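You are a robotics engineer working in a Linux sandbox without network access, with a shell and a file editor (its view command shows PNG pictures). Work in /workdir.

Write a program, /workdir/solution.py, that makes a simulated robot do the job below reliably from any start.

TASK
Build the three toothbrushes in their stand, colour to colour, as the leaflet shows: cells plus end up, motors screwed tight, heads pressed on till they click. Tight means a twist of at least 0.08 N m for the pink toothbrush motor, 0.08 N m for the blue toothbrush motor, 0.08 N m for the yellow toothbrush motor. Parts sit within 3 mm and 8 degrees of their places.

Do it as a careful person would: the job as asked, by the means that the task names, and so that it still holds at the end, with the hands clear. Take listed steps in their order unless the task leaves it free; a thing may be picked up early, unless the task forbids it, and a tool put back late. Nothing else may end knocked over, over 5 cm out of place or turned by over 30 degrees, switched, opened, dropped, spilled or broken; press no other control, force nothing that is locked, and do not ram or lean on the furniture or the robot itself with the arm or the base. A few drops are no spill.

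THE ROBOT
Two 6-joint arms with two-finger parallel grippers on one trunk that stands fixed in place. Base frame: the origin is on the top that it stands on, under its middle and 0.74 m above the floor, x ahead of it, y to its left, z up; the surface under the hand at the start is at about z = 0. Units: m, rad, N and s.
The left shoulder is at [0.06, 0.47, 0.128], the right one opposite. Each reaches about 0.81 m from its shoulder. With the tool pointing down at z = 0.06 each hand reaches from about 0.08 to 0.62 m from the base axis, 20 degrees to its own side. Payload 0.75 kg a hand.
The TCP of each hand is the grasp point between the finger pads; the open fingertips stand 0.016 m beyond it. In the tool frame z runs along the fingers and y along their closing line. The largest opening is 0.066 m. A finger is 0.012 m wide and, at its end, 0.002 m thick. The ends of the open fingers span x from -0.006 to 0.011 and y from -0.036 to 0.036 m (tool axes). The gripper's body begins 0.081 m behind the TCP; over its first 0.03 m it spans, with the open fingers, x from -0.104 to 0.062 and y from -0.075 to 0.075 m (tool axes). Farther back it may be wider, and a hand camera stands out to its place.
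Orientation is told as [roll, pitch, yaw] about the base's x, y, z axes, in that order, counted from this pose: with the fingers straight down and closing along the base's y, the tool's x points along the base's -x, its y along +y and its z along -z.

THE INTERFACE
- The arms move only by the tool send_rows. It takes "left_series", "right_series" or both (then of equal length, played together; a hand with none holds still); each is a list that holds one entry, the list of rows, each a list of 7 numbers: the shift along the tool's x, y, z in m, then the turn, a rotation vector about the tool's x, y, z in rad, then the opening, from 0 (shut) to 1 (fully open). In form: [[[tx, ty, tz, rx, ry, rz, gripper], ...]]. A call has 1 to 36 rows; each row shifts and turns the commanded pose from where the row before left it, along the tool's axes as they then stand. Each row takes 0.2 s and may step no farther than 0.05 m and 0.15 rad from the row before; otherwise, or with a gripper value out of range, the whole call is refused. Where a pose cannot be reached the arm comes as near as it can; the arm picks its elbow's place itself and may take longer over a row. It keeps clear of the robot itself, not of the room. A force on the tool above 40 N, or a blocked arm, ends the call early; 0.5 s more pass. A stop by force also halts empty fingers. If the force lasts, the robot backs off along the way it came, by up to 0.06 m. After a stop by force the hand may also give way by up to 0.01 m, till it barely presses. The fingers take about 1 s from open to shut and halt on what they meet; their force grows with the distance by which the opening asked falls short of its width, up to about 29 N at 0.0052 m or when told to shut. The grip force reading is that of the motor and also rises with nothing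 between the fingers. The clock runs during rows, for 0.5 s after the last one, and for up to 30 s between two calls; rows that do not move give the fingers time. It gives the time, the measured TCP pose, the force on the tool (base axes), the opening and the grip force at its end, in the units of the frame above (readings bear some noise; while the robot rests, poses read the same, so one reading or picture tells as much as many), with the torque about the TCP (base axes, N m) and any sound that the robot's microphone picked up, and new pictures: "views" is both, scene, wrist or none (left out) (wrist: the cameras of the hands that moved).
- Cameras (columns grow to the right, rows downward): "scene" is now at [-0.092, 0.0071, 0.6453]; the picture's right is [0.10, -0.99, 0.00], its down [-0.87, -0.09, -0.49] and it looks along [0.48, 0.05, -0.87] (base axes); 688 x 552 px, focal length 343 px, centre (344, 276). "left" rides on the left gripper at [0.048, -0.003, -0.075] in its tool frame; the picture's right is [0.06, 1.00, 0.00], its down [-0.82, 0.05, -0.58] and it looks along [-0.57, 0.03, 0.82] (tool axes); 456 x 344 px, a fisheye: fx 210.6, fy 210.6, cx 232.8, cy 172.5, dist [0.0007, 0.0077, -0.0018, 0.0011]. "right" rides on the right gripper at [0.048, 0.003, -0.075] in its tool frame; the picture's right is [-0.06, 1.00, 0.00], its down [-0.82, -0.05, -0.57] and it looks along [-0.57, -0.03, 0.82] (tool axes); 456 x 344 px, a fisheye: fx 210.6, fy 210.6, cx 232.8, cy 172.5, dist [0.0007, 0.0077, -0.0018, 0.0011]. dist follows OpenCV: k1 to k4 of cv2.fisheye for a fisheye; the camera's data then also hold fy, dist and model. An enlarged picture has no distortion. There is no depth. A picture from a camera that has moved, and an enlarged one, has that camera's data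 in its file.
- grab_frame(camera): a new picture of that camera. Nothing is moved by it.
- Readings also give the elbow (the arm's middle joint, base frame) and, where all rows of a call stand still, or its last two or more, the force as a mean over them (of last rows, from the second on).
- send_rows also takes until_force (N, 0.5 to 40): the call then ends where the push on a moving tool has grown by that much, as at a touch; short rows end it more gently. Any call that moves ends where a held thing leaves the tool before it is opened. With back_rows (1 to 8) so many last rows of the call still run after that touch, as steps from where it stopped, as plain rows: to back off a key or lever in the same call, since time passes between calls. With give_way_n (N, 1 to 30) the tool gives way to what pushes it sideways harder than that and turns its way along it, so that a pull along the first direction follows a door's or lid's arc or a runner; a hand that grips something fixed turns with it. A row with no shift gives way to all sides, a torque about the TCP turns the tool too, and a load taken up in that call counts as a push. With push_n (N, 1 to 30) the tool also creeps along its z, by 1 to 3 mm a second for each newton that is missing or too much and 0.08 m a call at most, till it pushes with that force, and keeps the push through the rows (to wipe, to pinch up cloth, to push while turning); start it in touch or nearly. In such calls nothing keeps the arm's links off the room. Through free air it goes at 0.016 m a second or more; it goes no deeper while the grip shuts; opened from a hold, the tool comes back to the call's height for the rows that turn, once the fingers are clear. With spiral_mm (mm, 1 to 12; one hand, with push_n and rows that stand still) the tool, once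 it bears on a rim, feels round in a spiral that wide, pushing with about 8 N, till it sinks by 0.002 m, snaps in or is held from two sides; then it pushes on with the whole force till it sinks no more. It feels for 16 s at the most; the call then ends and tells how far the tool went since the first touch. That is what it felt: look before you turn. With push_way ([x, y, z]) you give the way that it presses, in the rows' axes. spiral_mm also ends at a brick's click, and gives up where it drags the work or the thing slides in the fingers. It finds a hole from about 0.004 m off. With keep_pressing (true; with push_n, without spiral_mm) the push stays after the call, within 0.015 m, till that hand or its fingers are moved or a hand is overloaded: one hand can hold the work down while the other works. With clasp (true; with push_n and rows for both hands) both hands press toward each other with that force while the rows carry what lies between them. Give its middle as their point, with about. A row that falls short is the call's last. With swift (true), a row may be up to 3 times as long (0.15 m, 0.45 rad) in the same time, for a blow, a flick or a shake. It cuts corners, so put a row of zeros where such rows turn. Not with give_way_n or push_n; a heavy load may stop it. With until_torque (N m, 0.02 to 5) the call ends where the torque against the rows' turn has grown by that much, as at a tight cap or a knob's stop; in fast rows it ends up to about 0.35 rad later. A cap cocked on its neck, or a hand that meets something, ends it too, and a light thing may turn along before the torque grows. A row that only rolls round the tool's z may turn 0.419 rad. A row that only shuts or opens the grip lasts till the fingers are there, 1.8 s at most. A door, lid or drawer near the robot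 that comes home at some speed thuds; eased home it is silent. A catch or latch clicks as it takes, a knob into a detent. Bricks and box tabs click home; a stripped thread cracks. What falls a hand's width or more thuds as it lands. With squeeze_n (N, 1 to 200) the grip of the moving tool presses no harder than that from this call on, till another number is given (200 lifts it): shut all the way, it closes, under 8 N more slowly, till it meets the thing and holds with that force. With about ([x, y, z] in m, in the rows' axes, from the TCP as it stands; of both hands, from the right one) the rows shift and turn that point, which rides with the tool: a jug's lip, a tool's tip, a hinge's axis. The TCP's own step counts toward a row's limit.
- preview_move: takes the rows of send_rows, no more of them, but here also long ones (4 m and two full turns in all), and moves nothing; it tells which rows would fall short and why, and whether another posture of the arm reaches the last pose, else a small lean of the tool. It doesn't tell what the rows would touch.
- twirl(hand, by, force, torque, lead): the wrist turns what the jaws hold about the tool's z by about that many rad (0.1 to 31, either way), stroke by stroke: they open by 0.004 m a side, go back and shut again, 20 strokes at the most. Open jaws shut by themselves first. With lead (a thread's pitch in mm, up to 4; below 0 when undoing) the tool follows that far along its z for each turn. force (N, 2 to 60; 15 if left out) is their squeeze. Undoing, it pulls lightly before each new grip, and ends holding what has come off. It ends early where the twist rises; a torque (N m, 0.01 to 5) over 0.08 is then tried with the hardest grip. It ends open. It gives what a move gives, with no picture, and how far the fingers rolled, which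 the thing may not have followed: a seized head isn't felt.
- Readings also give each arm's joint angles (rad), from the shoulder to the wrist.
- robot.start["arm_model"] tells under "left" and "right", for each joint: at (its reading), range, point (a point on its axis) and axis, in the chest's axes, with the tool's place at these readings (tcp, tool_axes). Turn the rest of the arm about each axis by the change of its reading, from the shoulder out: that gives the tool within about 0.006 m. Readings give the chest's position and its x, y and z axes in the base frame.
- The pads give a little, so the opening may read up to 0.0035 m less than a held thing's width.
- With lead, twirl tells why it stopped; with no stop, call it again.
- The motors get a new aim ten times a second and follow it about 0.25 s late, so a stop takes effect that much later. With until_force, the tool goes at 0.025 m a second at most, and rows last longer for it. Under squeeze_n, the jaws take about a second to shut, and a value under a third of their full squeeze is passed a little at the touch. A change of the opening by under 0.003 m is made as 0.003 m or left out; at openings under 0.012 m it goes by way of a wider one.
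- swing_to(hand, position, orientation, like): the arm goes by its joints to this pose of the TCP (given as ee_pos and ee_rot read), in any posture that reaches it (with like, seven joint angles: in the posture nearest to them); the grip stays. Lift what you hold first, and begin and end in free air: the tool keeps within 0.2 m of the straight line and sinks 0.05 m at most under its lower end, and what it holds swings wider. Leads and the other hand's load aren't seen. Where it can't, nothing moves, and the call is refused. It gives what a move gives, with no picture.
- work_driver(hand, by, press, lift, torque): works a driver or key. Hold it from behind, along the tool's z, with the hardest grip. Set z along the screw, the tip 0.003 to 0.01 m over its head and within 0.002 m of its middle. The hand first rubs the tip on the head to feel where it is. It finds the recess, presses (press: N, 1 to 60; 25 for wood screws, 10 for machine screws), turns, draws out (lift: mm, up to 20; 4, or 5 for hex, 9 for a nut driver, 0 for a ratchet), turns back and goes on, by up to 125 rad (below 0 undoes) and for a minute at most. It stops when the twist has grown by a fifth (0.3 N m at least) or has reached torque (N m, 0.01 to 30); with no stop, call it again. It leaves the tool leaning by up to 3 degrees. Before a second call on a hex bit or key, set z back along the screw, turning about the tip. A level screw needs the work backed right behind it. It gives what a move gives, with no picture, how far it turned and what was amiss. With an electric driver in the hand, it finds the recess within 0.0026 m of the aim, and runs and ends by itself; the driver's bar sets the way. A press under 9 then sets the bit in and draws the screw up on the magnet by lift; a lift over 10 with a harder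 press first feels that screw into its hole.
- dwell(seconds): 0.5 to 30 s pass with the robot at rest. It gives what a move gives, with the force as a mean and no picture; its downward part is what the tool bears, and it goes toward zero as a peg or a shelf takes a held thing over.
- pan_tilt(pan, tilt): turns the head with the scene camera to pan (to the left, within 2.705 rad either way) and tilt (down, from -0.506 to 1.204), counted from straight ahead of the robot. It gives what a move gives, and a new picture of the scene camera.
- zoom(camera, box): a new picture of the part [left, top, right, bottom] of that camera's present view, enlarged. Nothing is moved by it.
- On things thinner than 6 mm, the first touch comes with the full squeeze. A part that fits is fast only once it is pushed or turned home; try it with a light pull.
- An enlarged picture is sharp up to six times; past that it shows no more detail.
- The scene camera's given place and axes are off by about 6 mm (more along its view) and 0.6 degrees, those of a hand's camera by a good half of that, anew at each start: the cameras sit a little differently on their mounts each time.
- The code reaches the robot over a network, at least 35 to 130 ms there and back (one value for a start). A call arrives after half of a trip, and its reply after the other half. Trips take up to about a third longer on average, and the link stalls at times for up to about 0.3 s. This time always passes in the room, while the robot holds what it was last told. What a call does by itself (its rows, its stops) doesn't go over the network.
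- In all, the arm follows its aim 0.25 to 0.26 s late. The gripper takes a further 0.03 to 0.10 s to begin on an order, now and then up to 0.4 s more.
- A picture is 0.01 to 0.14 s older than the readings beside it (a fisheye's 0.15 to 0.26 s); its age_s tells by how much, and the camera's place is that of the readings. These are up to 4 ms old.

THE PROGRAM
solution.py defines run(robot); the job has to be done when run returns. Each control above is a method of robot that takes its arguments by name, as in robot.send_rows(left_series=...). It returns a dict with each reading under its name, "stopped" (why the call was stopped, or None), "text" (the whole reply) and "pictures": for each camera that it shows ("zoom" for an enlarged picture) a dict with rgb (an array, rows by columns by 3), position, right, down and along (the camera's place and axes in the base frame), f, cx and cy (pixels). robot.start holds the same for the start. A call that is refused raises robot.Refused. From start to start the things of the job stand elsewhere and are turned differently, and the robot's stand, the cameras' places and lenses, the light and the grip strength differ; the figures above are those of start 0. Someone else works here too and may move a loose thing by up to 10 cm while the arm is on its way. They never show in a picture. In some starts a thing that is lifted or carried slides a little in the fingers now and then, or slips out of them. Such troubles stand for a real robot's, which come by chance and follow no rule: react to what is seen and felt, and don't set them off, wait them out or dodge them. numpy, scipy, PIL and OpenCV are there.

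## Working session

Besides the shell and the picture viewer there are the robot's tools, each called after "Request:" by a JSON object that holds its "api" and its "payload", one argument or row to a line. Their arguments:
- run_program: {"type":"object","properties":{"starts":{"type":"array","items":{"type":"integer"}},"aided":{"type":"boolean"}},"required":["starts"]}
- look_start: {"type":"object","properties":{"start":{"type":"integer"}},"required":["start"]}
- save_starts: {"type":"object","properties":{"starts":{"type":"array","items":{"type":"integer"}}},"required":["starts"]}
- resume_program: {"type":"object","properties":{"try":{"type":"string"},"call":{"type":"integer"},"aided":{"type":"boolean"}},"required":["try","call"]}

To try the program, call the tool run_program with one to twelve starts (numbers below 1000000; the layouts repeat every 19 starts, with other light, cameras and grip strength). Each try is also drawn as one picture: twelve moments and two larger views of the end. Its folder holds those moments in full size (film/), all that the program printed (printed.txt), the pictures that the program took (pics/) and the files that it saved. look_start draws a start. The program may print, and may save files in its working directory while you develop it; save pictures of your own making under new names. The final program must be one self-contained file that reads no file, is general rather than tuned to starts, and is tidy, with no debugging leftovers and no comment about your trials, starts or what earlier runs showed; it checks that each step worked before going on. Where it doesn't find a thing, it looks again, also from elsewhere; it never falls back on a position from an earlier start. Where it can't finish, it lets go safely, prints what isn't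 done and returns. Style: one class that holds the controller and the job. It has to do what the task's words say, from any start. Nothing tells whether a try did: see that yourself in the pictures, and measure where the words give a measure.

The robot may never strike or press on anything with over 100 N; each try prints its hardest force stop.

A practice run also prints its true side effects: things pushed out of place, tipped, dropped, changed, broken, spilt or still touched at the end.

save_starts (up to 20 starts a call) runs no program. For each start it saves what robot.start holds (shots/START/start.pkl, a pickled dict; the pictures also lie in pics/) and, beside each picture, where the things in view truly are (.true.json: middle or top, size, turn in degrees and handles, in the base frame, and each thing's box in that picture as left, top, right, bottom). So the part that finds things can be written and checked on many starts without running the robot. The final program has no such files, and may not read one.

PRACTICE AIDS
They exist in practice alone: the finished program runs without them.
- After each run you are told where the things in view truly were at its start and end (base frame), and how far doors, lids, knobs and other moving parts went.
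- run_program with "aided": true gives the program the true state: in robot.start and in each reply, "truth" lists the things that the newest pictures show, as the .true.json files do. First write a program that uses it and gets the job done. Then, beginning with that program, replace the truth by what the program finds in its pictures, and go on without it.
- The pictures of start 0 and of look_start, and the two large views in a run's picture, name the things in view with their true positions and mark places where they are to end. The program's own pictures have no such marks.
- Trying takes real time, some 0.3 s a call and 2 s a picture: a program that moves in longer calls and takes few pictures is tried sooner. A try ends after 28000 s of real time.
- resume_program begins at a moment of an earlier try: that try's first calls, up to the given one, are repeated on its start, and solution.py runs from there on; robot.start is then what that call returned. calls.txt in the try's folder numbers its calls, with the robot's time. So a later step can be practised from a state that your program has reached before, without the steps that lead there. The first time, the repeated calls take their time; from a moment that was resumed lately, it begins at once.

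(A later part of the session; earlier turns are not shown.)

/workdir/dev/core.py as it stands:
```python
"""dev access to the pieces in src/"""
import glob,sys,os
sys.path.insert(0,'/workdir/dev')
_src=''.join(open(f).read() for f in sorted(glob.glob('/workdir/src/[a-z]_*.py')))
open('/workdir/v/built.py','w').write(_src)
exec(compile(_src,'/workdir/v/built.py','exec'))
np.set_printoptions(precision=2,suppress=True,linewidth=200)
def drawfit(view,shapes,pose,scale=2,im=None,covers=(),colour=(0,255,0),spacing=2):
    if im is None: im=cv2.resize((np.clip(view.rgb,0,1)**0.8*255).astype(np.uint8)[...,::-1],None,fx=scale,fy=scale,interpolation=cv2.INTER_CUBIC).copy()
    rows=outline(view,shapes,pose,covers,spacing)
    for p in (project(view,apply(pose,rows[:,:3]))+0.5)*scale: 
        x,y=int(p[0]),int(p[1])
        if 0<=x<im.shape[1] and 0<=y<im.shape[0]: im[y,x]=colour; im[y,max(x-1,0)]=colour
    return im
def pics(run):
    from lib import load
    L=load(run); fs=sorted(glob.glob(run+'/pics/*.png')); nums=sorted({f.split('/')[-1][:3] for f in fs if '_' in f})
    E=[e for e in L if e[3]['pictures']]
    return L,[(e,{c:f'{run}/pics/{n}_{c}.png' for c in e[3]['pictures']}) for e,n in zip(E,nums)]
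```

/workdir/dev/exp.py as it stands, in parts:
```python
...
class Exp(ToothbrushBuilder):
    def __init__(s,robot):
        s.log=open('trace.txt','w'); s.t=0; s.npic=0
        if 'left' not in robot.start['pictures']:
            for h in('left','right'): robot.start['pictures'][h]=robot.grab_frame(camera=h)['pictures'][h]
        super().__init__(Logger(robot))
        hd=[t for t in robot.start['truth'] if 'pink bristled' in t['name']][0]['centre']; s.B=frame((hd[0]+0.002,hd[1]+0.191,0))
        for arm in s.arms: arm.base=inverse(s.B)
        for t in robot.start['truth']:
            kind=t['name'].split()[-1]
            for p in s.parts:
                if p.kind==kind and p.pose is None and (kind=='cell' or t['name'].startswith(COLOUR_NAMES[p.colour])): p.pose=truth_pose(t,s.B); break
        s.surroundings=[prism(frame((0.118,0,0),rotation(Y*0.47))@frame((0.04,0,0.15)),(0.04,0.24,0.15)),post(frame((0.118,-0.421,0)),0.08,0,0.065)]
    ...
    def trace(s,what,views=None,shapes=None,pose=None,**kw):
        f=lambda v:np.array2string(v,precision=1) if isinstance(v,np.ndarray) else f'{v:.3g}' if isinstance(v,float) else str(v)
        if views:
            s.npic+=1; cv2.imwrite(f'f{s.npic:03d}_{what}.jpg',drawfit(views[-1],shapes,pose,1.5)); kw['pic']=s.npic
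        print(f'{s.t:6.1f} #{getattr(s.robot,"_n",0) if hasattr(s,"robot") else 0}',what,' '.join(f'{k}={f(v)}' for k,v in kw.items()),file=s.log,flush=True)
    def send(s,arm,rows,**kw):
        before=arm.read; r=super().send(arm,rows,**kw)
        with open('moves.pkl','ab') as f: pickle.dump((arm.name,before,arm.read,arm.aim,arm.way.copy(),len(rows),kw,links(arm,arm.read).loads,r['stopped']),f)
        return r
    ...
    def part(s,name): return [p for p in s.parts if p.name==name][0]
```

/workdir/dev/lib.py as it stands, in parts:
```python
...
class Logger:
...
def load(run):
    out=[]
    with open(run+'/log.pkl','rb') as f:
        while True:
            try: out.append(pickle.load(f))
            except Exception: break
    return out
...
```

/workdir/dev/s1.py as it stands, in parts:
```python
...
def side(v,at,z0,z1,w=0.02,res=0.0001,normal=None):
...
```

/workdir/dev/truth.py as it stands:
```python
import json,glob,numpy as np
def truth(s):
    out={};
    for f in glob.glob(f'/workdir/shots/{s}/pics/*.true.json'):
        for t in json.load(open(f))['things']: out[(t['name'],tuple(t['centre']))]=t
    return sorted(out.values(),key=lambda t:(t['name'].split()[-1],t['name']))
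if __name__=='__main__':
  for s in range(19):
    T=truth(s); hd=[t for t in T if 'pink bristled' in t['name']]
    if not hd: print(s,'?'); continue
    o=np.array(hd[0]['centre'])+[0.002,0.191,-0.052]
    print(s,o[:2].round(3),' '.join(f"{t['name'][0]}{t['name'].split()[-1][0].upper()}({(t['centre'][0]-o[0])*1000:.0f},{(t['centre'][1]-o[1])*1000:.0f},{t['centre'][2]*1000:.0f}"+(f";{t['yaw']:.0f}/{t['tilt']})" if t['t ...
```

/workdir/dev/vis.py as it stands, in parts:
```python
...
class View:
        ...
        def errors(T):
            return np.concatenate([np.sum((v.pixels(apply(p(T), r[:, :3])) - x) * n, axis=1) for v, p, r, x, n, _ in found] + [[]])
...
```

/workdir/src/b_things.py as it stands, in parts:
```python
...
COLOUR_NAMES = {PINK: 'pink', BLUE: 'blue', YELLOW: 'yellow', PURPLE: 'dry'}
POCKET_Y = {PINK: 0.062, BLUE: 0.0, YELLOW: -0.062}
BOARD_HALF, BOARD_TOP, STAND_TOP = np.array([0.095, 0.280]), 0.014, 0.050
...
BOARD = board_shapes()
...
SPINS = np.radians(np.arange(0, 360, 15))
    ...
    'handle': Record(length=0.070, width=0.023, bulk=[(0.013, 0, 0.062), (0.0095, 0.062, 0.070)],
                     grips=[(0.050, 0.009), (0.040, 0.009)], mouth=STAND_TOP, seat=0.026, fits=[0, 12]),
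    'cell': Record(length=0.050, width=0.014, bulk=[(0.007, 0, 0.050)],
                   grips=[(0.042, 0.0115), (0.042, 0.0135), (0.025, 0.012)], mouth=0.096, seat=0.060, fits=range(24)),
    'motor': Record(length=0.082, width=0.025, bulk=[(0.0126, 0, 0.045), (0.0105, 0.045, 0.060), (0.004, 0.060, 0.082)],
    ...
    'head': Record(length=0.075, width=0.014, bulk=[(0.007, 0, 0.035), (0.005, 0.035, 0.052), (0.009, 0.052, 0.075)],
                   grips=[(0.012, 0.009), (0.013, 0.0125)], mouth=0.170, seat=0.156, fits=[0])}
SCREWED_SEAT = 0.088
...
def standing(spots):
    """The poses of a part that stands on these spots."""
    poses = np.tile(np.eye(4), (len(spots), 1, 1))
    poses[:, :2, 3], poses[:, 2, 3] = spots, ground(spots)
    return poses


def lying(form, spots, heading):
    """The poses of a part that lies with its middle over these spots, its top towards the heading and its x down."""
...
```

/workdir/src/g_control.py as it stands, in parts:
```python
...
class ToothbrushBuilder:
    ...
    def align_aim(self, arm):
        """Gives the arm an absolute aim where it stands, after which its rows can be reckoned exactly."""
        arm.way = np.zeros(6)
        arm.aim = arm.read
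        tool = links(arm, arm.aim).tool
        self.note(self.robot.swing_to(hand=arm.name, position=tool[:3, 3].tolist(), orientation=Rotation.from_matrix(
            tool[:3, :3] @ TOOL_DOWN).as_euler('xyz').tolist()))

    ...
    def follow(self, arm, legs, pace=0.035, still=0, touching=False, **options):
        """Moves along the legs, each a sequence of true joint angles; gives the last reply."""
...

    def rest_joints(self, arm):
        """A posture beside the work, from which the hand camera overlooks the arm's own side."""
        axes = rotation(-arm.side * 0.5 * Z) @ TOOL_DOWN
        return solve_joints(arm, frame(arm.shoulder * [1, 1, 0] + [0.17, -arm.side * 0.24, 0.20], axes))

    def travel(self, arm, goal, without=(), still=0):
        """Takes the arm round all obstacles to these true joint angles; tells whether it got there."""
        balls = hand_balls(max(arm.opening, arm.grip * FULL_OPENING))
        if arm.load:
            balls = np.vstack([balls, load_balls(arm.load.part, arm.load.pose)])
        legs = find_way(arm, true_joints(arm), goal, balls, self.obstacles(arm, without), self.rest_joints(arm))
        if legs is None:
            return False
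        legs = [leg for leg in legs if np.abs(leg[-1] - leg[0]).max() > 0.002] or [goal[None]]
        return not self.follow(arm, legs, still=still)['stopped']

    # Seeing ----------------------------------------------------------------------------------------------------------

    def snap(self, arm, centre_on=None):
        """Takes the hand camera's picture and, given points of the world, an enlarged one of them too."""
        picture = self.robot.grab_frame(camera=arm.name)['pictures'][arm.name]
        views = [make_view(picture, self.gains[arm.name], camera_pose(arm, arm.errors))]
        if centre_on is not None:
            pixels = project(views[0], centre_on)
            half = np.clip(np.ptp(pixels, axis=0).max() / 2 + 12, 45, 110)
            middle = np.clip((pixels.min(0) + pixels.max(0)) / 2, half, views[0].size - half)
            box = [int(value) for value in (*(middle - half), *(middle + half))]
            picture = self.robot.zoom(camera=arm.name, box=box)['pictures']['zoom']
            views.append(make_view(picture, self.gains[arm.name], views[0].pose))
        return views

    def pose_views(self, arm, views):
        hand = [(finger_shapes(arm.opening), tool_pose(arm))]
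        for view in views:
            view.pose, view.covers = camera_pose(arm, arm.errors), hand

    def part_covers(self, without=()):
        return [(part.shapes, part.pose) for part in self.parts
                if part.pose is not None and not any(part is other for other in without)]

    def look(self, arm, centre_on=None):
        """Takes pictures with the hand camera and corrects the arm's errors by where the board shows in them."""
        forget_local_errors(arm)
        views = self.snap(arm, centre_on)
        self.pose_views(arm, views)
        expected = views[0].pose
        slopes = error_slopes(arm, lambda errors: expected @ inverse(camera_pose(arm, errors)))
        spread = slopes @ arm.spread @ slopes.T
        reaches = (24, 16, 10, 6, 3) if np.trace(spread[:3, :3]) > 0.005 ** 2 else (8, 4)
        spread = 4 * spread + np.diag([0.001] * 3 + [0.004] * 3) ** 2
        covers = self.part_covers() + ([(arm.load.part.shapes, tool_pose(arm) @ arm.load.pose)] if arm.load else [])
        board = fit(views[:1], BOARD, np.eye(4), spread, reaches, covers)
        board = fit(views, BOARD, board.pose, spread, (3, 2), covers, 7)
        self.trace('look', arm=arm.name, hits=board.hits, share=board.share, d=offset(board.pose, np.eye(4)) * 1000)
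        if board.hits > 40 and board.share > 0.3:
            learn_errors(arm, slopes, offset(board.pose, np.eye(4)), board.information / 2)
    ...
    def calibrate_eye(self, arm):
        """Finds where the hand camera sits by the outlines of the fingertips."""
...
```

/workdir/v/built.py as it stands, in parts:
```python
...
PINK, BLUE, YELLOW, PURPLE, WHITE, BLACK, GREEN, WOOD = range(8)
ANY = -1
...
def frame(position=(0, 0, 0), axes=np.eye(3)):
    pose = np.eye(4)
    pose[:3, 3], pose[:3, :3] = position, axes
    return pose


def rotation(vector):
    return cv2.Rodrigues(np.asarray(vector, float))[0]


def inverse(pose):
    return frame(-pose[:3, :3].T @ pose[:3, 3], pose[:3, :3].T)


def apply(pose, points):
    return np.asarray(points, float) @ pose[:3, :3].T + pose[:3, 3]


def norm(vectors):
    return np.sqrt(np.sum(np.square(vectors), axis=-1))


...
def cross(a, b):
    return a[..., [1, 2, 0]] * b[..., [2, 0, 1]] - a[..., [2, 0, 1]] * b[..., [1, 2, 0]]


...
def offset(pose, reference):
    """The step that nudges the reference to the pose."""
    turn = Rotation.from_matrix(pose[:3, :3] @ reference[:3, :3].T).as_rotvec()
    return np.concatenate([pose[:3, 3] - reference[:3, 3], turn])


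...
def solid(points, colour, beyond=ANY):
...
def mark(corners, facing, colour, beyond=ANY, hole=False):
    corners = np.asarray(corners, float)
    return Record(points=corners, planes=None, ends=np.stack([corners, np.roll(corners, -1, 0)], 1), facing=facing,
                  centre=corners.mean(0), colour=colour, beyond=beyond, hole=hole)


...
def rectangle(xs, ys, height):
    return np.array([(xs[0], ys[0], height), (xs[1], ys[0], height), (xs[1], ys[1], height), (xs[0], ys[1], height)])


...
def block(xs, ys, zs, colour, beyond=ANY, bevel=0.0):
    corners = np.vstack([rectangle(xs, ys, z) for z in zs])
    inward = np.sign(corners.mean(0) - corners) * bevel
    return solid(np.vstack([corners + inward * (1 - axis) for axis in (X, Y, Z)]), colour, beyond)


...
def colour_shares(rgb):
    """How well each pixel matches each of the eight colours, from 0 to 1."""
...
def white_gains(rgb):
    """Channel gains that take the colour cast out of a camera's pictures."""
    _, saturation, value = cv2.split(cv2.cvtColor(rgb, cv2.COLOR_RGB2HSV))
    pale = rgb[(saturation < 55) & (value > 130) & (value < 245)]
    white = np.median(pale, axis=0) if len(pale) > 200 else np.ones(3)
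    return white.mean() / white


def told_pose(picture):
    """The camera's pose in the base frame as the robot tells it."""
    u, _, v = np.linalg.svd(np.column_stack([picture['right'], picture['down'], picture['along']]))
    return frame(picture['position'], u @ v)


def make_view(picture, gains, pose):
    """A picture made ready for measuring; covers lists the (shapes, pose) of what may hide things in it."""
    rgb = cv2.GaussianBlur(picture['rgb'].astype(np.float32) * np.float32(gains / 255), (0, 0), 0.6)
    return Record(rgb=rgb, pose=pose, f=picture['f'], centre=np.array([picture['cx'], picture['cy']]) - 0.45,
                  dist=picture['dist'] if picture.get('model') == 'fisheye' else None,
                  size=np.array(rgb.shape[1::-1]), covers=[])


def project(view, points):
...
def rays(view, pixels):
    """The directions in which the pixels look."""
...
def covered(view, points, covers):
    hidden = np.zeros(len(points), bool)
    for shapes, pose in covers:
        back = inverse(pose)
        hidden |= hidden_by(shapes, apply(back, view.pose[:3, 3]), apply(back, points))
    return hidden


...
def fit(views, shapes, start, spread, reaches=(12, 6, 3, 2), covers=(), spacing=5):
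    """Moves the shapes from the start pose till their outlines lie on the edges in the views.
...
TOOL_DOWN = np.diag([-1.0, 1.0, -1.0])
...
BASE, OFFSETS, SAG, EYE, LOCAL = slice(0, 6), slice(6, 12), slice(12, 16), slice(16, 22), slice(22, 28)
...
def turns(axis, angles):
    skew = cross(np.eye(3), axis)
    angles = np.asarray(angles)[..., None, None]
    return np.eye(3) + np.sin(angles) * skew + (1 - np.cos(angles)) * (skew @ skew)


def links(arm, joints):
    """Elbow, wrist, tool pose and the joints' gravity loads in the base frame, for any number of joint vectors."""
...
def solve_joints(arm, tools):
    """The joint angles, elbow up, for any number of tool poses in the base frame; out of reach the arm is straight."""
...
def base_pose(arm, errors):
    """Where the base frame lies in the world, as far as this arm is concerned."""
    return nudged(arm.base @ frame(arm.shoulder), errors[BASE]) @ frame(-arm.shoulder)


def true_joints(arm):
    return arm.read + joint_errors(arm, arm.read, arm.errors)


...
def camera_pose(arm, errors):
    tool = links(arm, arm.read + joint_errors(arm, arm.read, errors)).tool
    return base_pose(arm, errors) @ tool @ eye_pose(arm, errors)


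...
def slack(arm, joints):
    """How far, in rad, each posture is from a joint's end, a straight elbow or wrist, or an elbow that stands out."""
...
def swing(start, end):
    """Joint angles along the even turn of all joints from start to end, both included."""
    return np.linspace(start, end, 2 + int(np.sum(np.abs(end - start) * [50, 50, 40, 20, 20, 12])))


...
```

View /workdir/v/s.jpg

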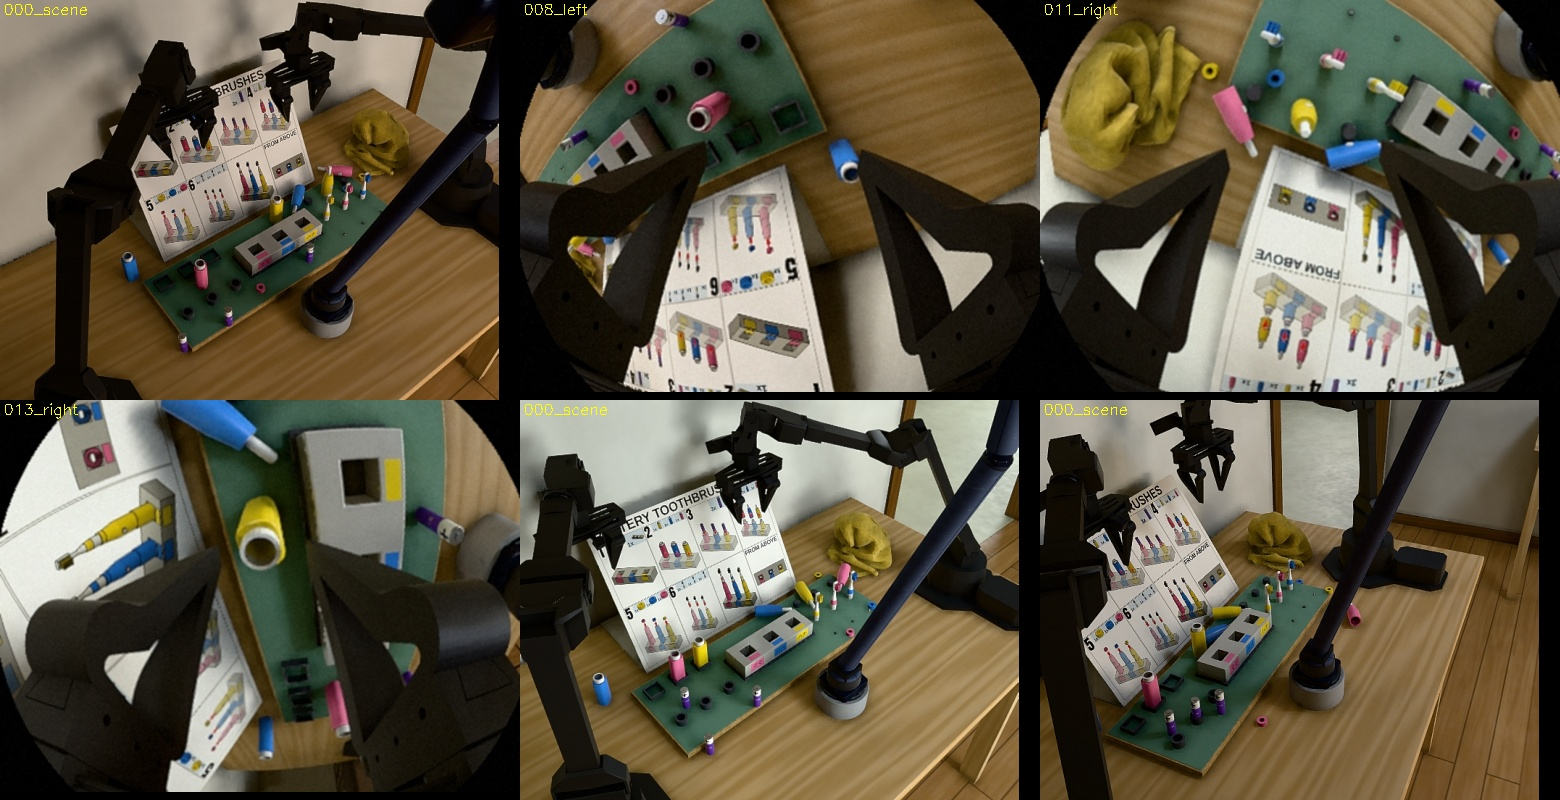

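```bash
cd /workdir && cat > src/f_search.py <<'E'
# ---------------------------------------------------------------------------------------------------------------------
# Searching: points of known colour are tried at many poses, and the best poses are fitted to the edges

LEAFLET_FACE = frame(axes=rotation((0.47 - np.pi / 2) * Y))
LEAFLET = [mark(apply(LEAFLET_FACE, rectangle((0, 0.297), (-0.21, 0.21), 0)), LEAFLET_FACE[:3, 2], WHITE, WOOD),
           solid(apply(LEAFLET_FACE, block((0, 0.297), (-0.21, 0.21), (-0.004, -0.002), ANY).points), WHITE, WOOD)]


def lattice(*ranges):
    return np.stack(np.meshgrid(*ranges, indexing='ij'), axis=-1).reshape(-1, len(ranges))


def probes(*groups):
    """Joins groups of (points, colour, weight) into one set of probes."""
    return Record(points=np.vstack([points for points, _, _ in groups]),
                  colours=np.concatenate([np.full(len(points), colour) for points, colour, _ in groups]),
                  weights=np.concatenate([np.full(len(points), weight / len(points)) for points, _, weight in groups]))


def board_probes():
    rim = np.vstack([lattice([-1, 1], np.linspace(-0.9, 0.9, 6)), lattice([-0.6, 0, 0.6], [-1, 1])])
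    inside, outside = (np.column_stack([rim * (BOARD_HALF + way), np.full(len(rim), 0.01)]) for way in (-0.012, 0.016))
    labels = [([(-0.021, y, STAND_TOP), (-0.030, y, 0.035)], colour, 0.1) for colour, y in POCKET_Y.items()]
    return probes((inside, GREEN, 0.35), (outside, WOOD, 0.35), *labels)


def leaflet_probes():
    inside = np.vstack([lattice([0.01], np.linspace(-0.2, 0.2, 9), [0]), lattice([0.03, 0.06, 0.09], [-0.2, 0.2], [0])])
    outside = np.vstack([lattice([-0.012], np.linspace(-0.2, 0.2, 9), [0]), lattice([0.01, 0.04], [-0.225, 0.225], [0])])
    return probes((apply(LEAFLET_FACE, inside), WHITE, 0.7), (apply(LEAFLET_FACE, outside), WOOD, 0.3))


def part_probes(part):
    groups = []
    for colour, weight in ((part.colour, 1.0), (WHITE, 0.5)):
        shapes = [shape for shape in part.shapes if shape.colour == colour and shape.planes is not None]
        for shape in shapes:
            corners = lattice([-1, 1], [-1, 1], [-1, 0, 1] if np.ptp(shape.points[:, 2]) > 0.02 else [0])
            points = shape.centre + corners * np.ptp(shape.points, axis=0) * [0.22, 0.22, 0.4]
            groups.append((points, colour, weight / len(shapes)))
    return probes(*groups)


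def weigh_colours(views):
    """Notes for each view how much each pixel speaks for each colour or, showing board or table, against it."""
    for view in views:
        shares = colour_shares(view.rgb)[1:-1, 1:-1]
        background = shares[..., GREEN] + shares[..., WOOD]
        shares[..., [GREEN, WOOD]] *= 2
        view.evidence = np.pad(shares - background[..., None], [(1, 1), (1, 1), (0, 0)])


def blank(views, covers):
    """Takes the pixels that show these known things out of the evidence."""
    for view in views:
        columns, rows = (np.arange(1, size, 3) for size in view.size)
        far = view.pose[:3, 3] + 2 * rays(view, lattice(columns, rows))
        mask = covered(view, far, covers).reshape(len(columns), len(rows)).T.astype(np.uint8)
        mask = cv2.resize(mask, view.size.tolist(), interpolation=cv2.INTER_NEAREST)
        view.evidence[cv2.dilate(mask, np.ones((3, 3), np.uint8)) > 0] = 0


def support(views, points, colours):
    """The evidence, summed over the views, that the points have these colours."""
    total = np.zeros(points.shape[:-1])
    for view in views:
        pixels = np.rint(np.clip(project(view, points), 0, view.size - 1)).astype(int)
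        total += view.evidence[pixels[..., 1], pixels[..., 0], colours]
    return total


def likeliest(views, probe, poses, count, apart):
    """The poses with the most evidence whose probes lie at least so far apart from each other's on average."""
    points = probe.points @ np.swapaxes(poses[:, :3, :3], 1, 2) + poses[:, None, :3, 3]
    scores = support(views, points, probe.colours) @ probe.weights
    order, chosen = np.argsort(-scores)[:np.sum(scores > max(0.5 * scores.max(initial=0), 0.2))], []
    while len(order) and len(chosen) < count:
        chosen.append(poses[order[0]])
        order = order[norm(points[order] - points[order[0]]).mean(axis=1) > apart]
    return chosen


def flat_poses(xs, ys, yaws):
    places = lattice(xs, ys, yaws)
    poses = np.tile(np.eye(4), (len(places), 1, 1))
    poses[:, :2, 3], poses[:, :3, :3] = places[:, :2], turns(Z, places[:, 2])
    return poses


def flattened(pose):
    return frame(pose[:3, 3] * [1, 1, 0], rotation(np.arctan2(pose[1, 0], pose[0, 0]) * Z))


def find_board(view):
    """The board's pose in the frame in which the view is posed, or None."""
    poses = flat_poses(np.arange(0.10, 0.45, 0.012), np.arange(-0.25, 0.25, 0.012), np.arange(-0.9, 0.91, 0.06))
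    spread = np.diag([0.02, 0.02, 0.012, 0.02, 0.02, 0.05]) ** 2
    weigh_colours([view])
    fits = [fit([view], BOARD, pose, spread, (16, 10, 6, 3, 2)) for pose in likeliest([view], board_probes(), poses, 3, 0.02)]
    best = max(fits, key=lambda found: found.hits, default=None)
    return best.pose if best and best.hits > 60 and best.share > 0.3 else None


def find_leaflet(views):
    poses = flat_poses(np.arange(0.10, 0.3, 0.006), np.arange(-0.2, 0.2, 0.008), np.arange(-0.3, 0.31, 0.05))
    spread = np.diag([0.01, 0.01, 0.0005, 0.001, 0.001, 0.03]) ** 2
    for pose in likeliest(views, leaflet_probes(), poses, 1, 0):
        return fit(views, LEAFLET[:1], pose, spread, (8, 4, 2), [(BOARD, np.eye(4))], 8).pose


def coloured_spots(views, colour, spots, heights):
    """Which of the spots have something of this colour over them."""
    points = standing(spots)[:, :3, 3] + np.multiply.outer(heights, Z)[:, None]
    return support(views, points, colour).max(axis=0) > 0.6


def find_clutter(views):
    """Heaps of the parts' colours that are far larger than any part, as (middle, radius)."""
    xs, ys, heaps = np.arange(-0.3, 0.35, 0.006), np.arange(-0.6, 0.6, 0.006), []
    spots = lattice(xs, ys)
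    for colour in COLOUR_NAMES:
        mask = coloured_spots(views, colour, spots, [0.02]).reshape(len(xs), len(ys)).astype(np.uint8)
        for operation, size in ((cv2.MORPH_CLOSE, 3), (cv2.MORPH_OPEN, 11)):
            mask = cv2.morphologyEx(mask, operation, cv2.getStructuringElement(cv2.MORPH_ELLIPSE, (size, size)))
        count, labels = cv2.connectedComponents(mask)
        for label in range(1, count):
            heap = spots[labels.ravel() == label]
            heaps.append((heap.mean(axis=0), np.sqrt(len(heap) / np.pi) * 0.006))
    return heaps


def resting_poses(part, spots):
    """The poses, standing and lying, that put the part's colour over these spots."""
    form = part.form
    height = next(shape.centre[2] for shape in part.shapes if shape.colour == part.colour)
    spins = [frame(axes=rotation(spin * Z)) for spin in SPINS[:form.symmetry:2]]
    upright = [standing(spots) @ spin for spin in spins]
    flat = [lying(form, spots + (form.length / 2 - height) * np.array([np.cos(heading), np.sin(heading)]), heading)
            for heading in SPINS]
    return np.concatenate(upright), np.concatenate([poses @ spin for poses in flat for spin in spins[::3]])


def pose_spread(part, pose, shift, height, tilt, turn):
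    """The covariance of a resting part's pose; it tilts and turns about its middle, and spins only if that shows."""
    axis, lever = pose[:3, 2], np.eye(6)
    lever[:3, 3:] = cross(np.eye(3), -part.form.length / 2 * axis).T
    across = np.eye(3) - np.outer(axis, axis)
    spread = np.diag([shift, shift, height, 0, 0, 0]) ** 2
    spread[3:, 3:] = (across @ np.diag([tilt, tilt, turn]) ** 2 @ across
                      + np.outer(axis, axis) * (turn if part.form.symmetry > 1 else 1e-4) ** 2)
    return lever @ spread @ lever.T


def find_candidates(views, part, spots, covers, count):
    """Fits of the part at the likeliest poses over these spots."""
    spots = spots[coloured_spots(views, part.colour, spots, [0.004, 0.012, 0.021, 0.03])]
    fits = []
    for poses, height, tilt in zip(resting_poses(part, spots), (0.001, 0.003), (0.01, 0.15)):
        for pose in likeliest(views, part_probes(part), poses, count, 0.018):
            spread = pose_spread(part, pose, 0.005, height, tilt, 0.25)
            fits.append(fit(views, part.shapes, pose, spread, (6, 4, 3, 2), covers, 3))
    return fits
E
python3 - <<'E'
import re
p='/workdir/src/b_things.py'; s=open(p).read()
s=s.replace("seat=0.026, fits=[0, 12])","seat=0.026, fits=[0, 12], symmetry=12)").replace("seat=0.156, fits=[0])","seat=0.156, fits=[0], symmetry=24)").replace("fits=range(24))","fits=range(24), symmetry=1)")
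open(p,'w').write(s)
E
cat > dev/q1.py <<'E'
from core import *
import pickle,time
from truth import truth
for s in range(19):
    st=pickle.load(open(f'/workdir/shots/{s}/start.pkl','rb')); T=truth(s)
    hd=[t for t in T if 'pink bristled' in t['name']][0]['centre']; B=frame((hd[0]+0.002,hd[1]+0.191,0)); out=[]
    for cam in ('scene','left','right'):
        p=st['pictures'][cam]; v=make_view(p,white_gains(p['rgb']),told_pose(p)); t0=time.time(); b=find_board(v)
        out+=[cam,None if b is None else (offset(b,B)*1000).round()]
        if cam=='scene' and b is not None:
            v.pose=inverse(b)@v.pose; L=find_leaflet([v]); lf=[t for t in T if 'leaflet' in t['name']][0]
            out+=['leaf',None if L is None else (offset(L,frame(apply(inverse(B),lf['centre'])*[1,1,0]-[0.0965,0,0]))*1000)[[0,1,5]].round(),lf['yaw'],f'{time.time()-t0:.1f}s']
    print(s,*out)
E
python3 dev/q1.py
```

```text
0 scene [ -4.  -2.  -1.   1. -14.   1.] leaf [2. 0. 2.] -90.0 0.3s left [  7.   9.  -8.  30. -19.  18.] right [  8.   7.  -5.  -6. -36. -32.]
1 scene [ 13.  -4.   9.   1. -16.   3.] leaf [ 3. -0. -0.] -90.0 0.2s left None right [  0.  -2.   0.  -8.   2. -27.]
2 scene [-12.   7.  -8.   9.  -5.  -4.] leaf [3. 0. 8.] -90.0 0.2s left None right [  5.  -8.  -8. -19.  -0.  10.]
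3 scene [  8.   4.   6.   7. -15.  -8.] leaf [ 2.  1. -4.] -90.0 0.2s left [-6. -2.  8. -1. -3. 14.] right [ -7.  -9.   6. -16.  -0.  35.]
4 scene [ -1. -12.  -4.  -3. -10.   1.] leaf [ 2. -0.  3.] -90.0 0.2s left None right None
5 scene [  4.   4.   5.   1. -12.   1.] leaf [ 2.  0. -2.] -90.0 0.2s left [ 6. -5.  0.  3. -0. 48.] right [ 22. -26. -12.  -5.  -2. -12.]
6 scene [ -7.  -0. -11.   2.  -5.  -8.] leaf [1. 0. 1.] -90.0 0.2s left None right [ 14. -11.  -9. -25.   5. -22.]
7 scene [-15.  10.  -7.  23.  -9. -13.] leaf [  1.   2. -14.] -91.0 0.2s left None right None
8 scene [  1.   2.   9.  -3. -16.   6.] leaf [ 1.  1. -2.] -90.0 0.2s left None right [ 22.   3.  -7. -10. -19. -11.]
9 scene [ 0.  5. -2. -6. -5. 15.] leaf [ 1.  0. -1.] -90.0 0.2s left [ 8. -8. -8. -3.  2. 70.] right None
10 scene [-5. -1.  3.  3.  8.  5.] leaf [ 2. -2.  1.] -90.0 0.3s left None right [-11.  -9.   7.   1.  -1.  60.]
11 scene [ 7.  0. -6. -2. -0.  1.] leaf [ 2.  1. -7.] -90.0 0.2s left None right None
12 scene [ 11.  -4.   6.  -5. -14.   7.] leaf [ 2.  1. -4.] -90.0 0.2s left None right None
13 scene [ 2.  4. -6. -1. -8. -1.] leaf [ 1.  1. -3.] -90.0 0.2s left [  5.  -3.  -1.   5.   5. 101.] right [  3.  18.  15.  17.  -7. -53.]
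14 scene [ 2.  7. -4.  6. -1.  0.] leaf [  2.   2. -20.] -91.0 0.2s left None right NoneTraceback (most recent call last):
  File "/workdir/dev/q1.py", line 11, in <module>
    v.pose=inverse(b)@v.pose; L=find_leaflet([v]); lf=[t for t in T if 'leaflet' in t['name']][0]
                                                      ~~~~~~~~~~~~~~~~~~~~~~~~~~~~~~~~~~~~~~~~^^^
IndexError: list index out of range
```

```bash
cd /workdir && python3 - <<'E'
p='/workdir/src/g_control.py'; s=open(p).read()
old=s[s.index("    def rest_joints"):s.index("    def travel")]
new='''    def lookout(self, arm, distance, heading):
        """A posture high over the table, so far from the shoulder and turned so far inward, for the hand camera."""
        turn = rotation(-arm.side * heading * Z)
        tool = frame(arm.shoulder * [1, 1, 0] + turn @ [distance, 0, 0.265], turn @ rotation(0.26 * Y) @ TOOL_DOWN)
        return solve_joints(arm, tool)

    def rest_joints(self, arm):
        """A posture beside the work, from which the hand camera overlooks the arm's own side."""
        return self.lookout(arm, 0.28, 0.92)

'''
s=s.replace(old,new)
s=s.replace('''    # Seeing ----------------------------------------------------------------------------------------------------------
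''','''    # Seeing ----------------------------------------------------------------------------------------------------------

    def enlarge(self, camera, view, points, least=45, most=110):
        """An enlarged view of these points of the world, taken from where the view was."""
        pixels = project(view, points)
        half = np.clip(np.ptp(pixels, axis=0).max() / 2 + 12, least, most)
        middle = np.clip((pixels.min(0) + pixels.max(0)) / 2, half, view.size - half)
        box = [int(value) for value in (*(middle - half), *(middle + half))]
        return make_view(self.robot.zoom(camera=camera, box=box)['pictures']['zoom'], self.gains[camera], view.pose)

    def grab(self, camera):
        picture = self.robot.grab_frame(camera=camera)['pictures'][camera]
        return make_view(picture, self.gains[camera], told_pose(picture))

    def scene_views(self):
        """Finds the board with the scene camera and gives enlarged views of the work, or none if it is not seen."""
        view = self.grab('scene')
        board = find_board(view)
        if board is None:
            return []
        for arm in self.arms:
            if norm(offset(base_pose(arm, arm.errors) @ board, np.eye(4))[:2]) > 0.03:
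                arm.base, arm.errors[BASE] = inverse(flattened(board)), 0
        view.pose = inverse(board) @ view.pose
        views = [self.enlarge('scene', view, rectangle((-0.17, 0.17), (y - 0.12, y + 0.12), 0.03), most=150)
                 for y in (-0.24, 0.03, 0.30)]
        found = fit(views, BOARD, np.eye(4), np.diag([0.003] * 3 + [0.01] * 3) ** 2, (8, 4, 3, 2), spacing=7)
        self.trace('scene', hits=found.hits, share=found.share, d=offset(found.pose, np.eye(4)) * 1000)
        for view in views:
            view.pose = inverse(found.pose) @ view.pose
        return views
''')
old=s[s.index("    def snap"):s.index("    def pose_views")]
new='''    def snap(self, arm, centre_on=None):
        """Takes the hand camera's picture and, given points of the world, an enlarged one of them too."""
        view = self.grab(arm.name)
        view.pose = camera_pose(arm, arm.errors)
        return [view] if centre_on is None else [view, self.enlarge(arm.name, view, centre_on)]

'''
s=s.replace(old,new)
open(p,'w').write(s)
E
cat > dev/harness.py <<'E'
"""dev wrapper: trace, log, checkpoints, replay"""
from core import *
from lib import Logger,load
import time,pickle,json
from PIL import Image
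def fmt(v):
    return np.array2string(v,precision=1,separator=' ').replace('\n','') if isinstance(v,np.ndarray) else f'{v:.3g}' if isinstance(v,float) else str(v)
class Replay:
    class Refused(Exception): pass
    def __init__(s,run,first=0,check=True):
        s.run=run; s.L={e[0]:e for e in load(run)}; s._n=first; s.check=check; s.start=s.reply(first)
    def reply(s,n):
        r=dict(s.L[n][3]); P={}
        for c,p in r['pictures'].items(): P[c]=dict(p,rgb=np.array(Image.open(f'{s.run}/pics/{n:03d}_{c}.png').convert('RGB')))
        r['pictures']=P; return r
    def __getattr__(s,name):
        def g(**kw):
            s._n+=1
            if s._n not in s.L: raise EOFError(s._n)
            if s.L[s._n][1]!=name: raise EOFError(f'diverged at {s._n}: {name} vs {s.L[s._n][1]}')
            return s.reply(s._n)
        return g
class Dev(ToothbrushBuilder):
    def __init__(s,robot,log=None,state=None):
        s.log=log or open('trace.txt','w'); s.t=0; s.npic=0; s.truth={}; s.live=not isinstance(robot,Replay); s.cpu0=time.process_time()
        robot=Logger(robot) if s.live else robot
        if state is None: super().__init__(robot)
        else: s.__dict__.update(state); s.robot=robot; s.note(robot.start)
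    def checkpoint(s,what=''):
        if s.live:
            s.note(s.robot.dwell(seconds=0.5)); os.makedirs('ck',exist_ok=True)
            pickle.dump({k:v for k,v in s.__dict__.items() if k not in('robot','log','live','cpu0','last')},open(f'ck/{s.robot._n}_{s.t:.2f}.pkl','wb'))
        else: s.note(s.robot.dwell(seconds=0.5))
        s.trace('CHECKPOINT',what=what,cpu=time.process_time()-s.cpu0)
    def note(s,reply):
        s.t=reply['t']; s.last=reply
        if reply.get('stopped'): s.trace('STOP',why=reply['stopped'])
        return super().note(reply)
    def trace(s,label,views=None,shapes=None,pose=None,**kw):
        if views:
            s.npic+=1; cv2.imwrite(f'f{s.npic:03d}_{label}.jpg',drawfit(views[-1],shapes,pose,1)); kw['pic']=s.npic
        print(f'{s.t:6.1f} #{getattr(s.robot,"_n",0) if hasattr(s,"robot") else 0}',label,' '.join(f'{k}={fmt(v)}' for k,v in kw.items()),file=s.log,flush=True)
    def send(s,arm,rows,**kw):
        before=arm.read; r=super().send(arm,rows,**kw)
        if s.live:
            with open('moves.pkl','ab') as f: pickle.dump((arm.name,before,arm.read,arm.aim,arm.way.copy(),len(rows),kw,links(arm,arm.read).loads,r['stopped']),f)
        return r
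    def extra(s,r): return {k:v for k,v in r.items() if not k.startswith(('left_','right_','chest','head')) and k not in('t','text','truth','pictures')}
    def part(s,name): return [p for p in s.parts if p.name==name][0]
def make(cls,robot):
    if robot.start['t']<0.01: return cls(robot)
    C=[]
    for f in glob.glob('/workdir/runs/*/ck/*.pkl'):
        if abs(float(f.split('_')[-1][:-4])-robot.start['t'])<0.006: C.append(f)
    print('resuming from',C)
    return cls(robot,state=pickle.load(open(sorted(C)[-1],'rb')))
E
cat > dev/exp6.py <<'E'
import sys; sys.path.insert(0,'/workdir/dev')
from harness import *
class E(Dev):
    def go(s):
        for arm in s.arms: s.align_aim(arm); s.calibrate_eye(arm)
        for arm in s.arms: s.follow(arm,[swing(true_joints(arm),s.rest_joints(arm))],still=2)
        V=s.scene_views()
        for arm in s.arms:
            V+=s.look(arm)
            s.follow(arm,[swing(true_joints(arm),s.lookout(arm,0.45,1.25))],still=2); V+=s.look(arm)
            s.follow(arm,[swing(true_joints(arm),s.rest_joints(arm))])
        return V
def run(robot):
    E(robot).go()
E
cp dev/exp6.py solution.py; python3 - <<'E'
import sys; sys.path.insert(0,'/workdir/dev')
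from harness import *
st=pickle.load(open('/workdir/shots/0/start.pkl','rb')); os.chdir('/workdir/v'); b=Dev(Record(start=st,Refused=Exception))
for a in b.arms:
    for q in (b.rest_joints(a),b.lookout(a,0.45,1.25)): L=links(a,q); print(q,slack(a,q),L.elbow,L.tool[:3,3])
E
```

```text
[ 0.92   -0.0897  1.5738 -0.      1.9174 -0.    ] 0.18166910035599582 [0.0797 0.4443 0.432 ] [0.2297 0.2473 0.265 ]
[ 1.25    0.6571  0.4696 -0.      2.2749  0.    ] -0.17578266522117314 [0.1327 0.2515 0.3291] [0.202  0.0431 0.265 ]
[ 0.92   -0.0895  1.5737  0.      1.9174 -0.    ] 0.18167433213723472 [ 0.0798 -0.4441  0.4321] [ 0.2297 -0.2471  0.265 ]
[ 1.25    0.6578  0.4682 -0.      2.2756 -0.    ] -0.1765129381158439 [ 0.1328 -0.2511  0.3289] [ 0.202  -0.0429  0.265 ]
```

```bash
cd /workdir && sed -i 's/def lookout(self, arm, distance, heading):/def lookout(self, arm, distance, heading, lean=0.0):/; s/turn @ rotation(0.26 \* Y) @ TOOL_DOWN/turn @ rotation(lean * Y) @ TOOL_DOWN/; s/return self.lookout(arm, 0.28, 0.92)/return self.lookout(arm, 0.28, 0.92, 0.26)/' src/g_control.py && sed -i 's/0.45,1.25/0.41,1.2/' dev/exp6.py && cp dev/exp6.py solution.py; python3 - <<'E'
import sys; sys.path.insert(0,'/workdir/dev')
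from harness import *
st=pickle.load(open('/workdir/shots/0/start.pkl','rb')); os.chdir('/workdir/v'); b=Dev(Record(start=st,Refused=Exception))
for a in b.arms[:1]:
    print(a.limits)
    for q in (b.rest_joints(a),b.lookout(a,0.41,1.2)): L=links(a,q); print(q,slack(a,q),L.elbow,L.tool[:3,3])
E
```

```text
[[-3.0543  3.0543]
 [-1.8151  1.2217]
 [ 0.0349  3.1067]
 [-3.0543  3.0543]
 [-1.8326  2.1991]
 [-3.0543  3.0543]]
[ 0.92   -0.0897  1.5738 -0.      1.9174 -0.    ] 0.18166910035599582 [0.0797 0.4443 0.432 ] [0.2297 0.2473 0.265 ]
[ 1.2     0.1886  1.2037 -0.      1.7493 -0.    ] 0.3498112485251861 [0.1017 0.3632 0.4114] [0.2087 0.088  0.265 ]
```

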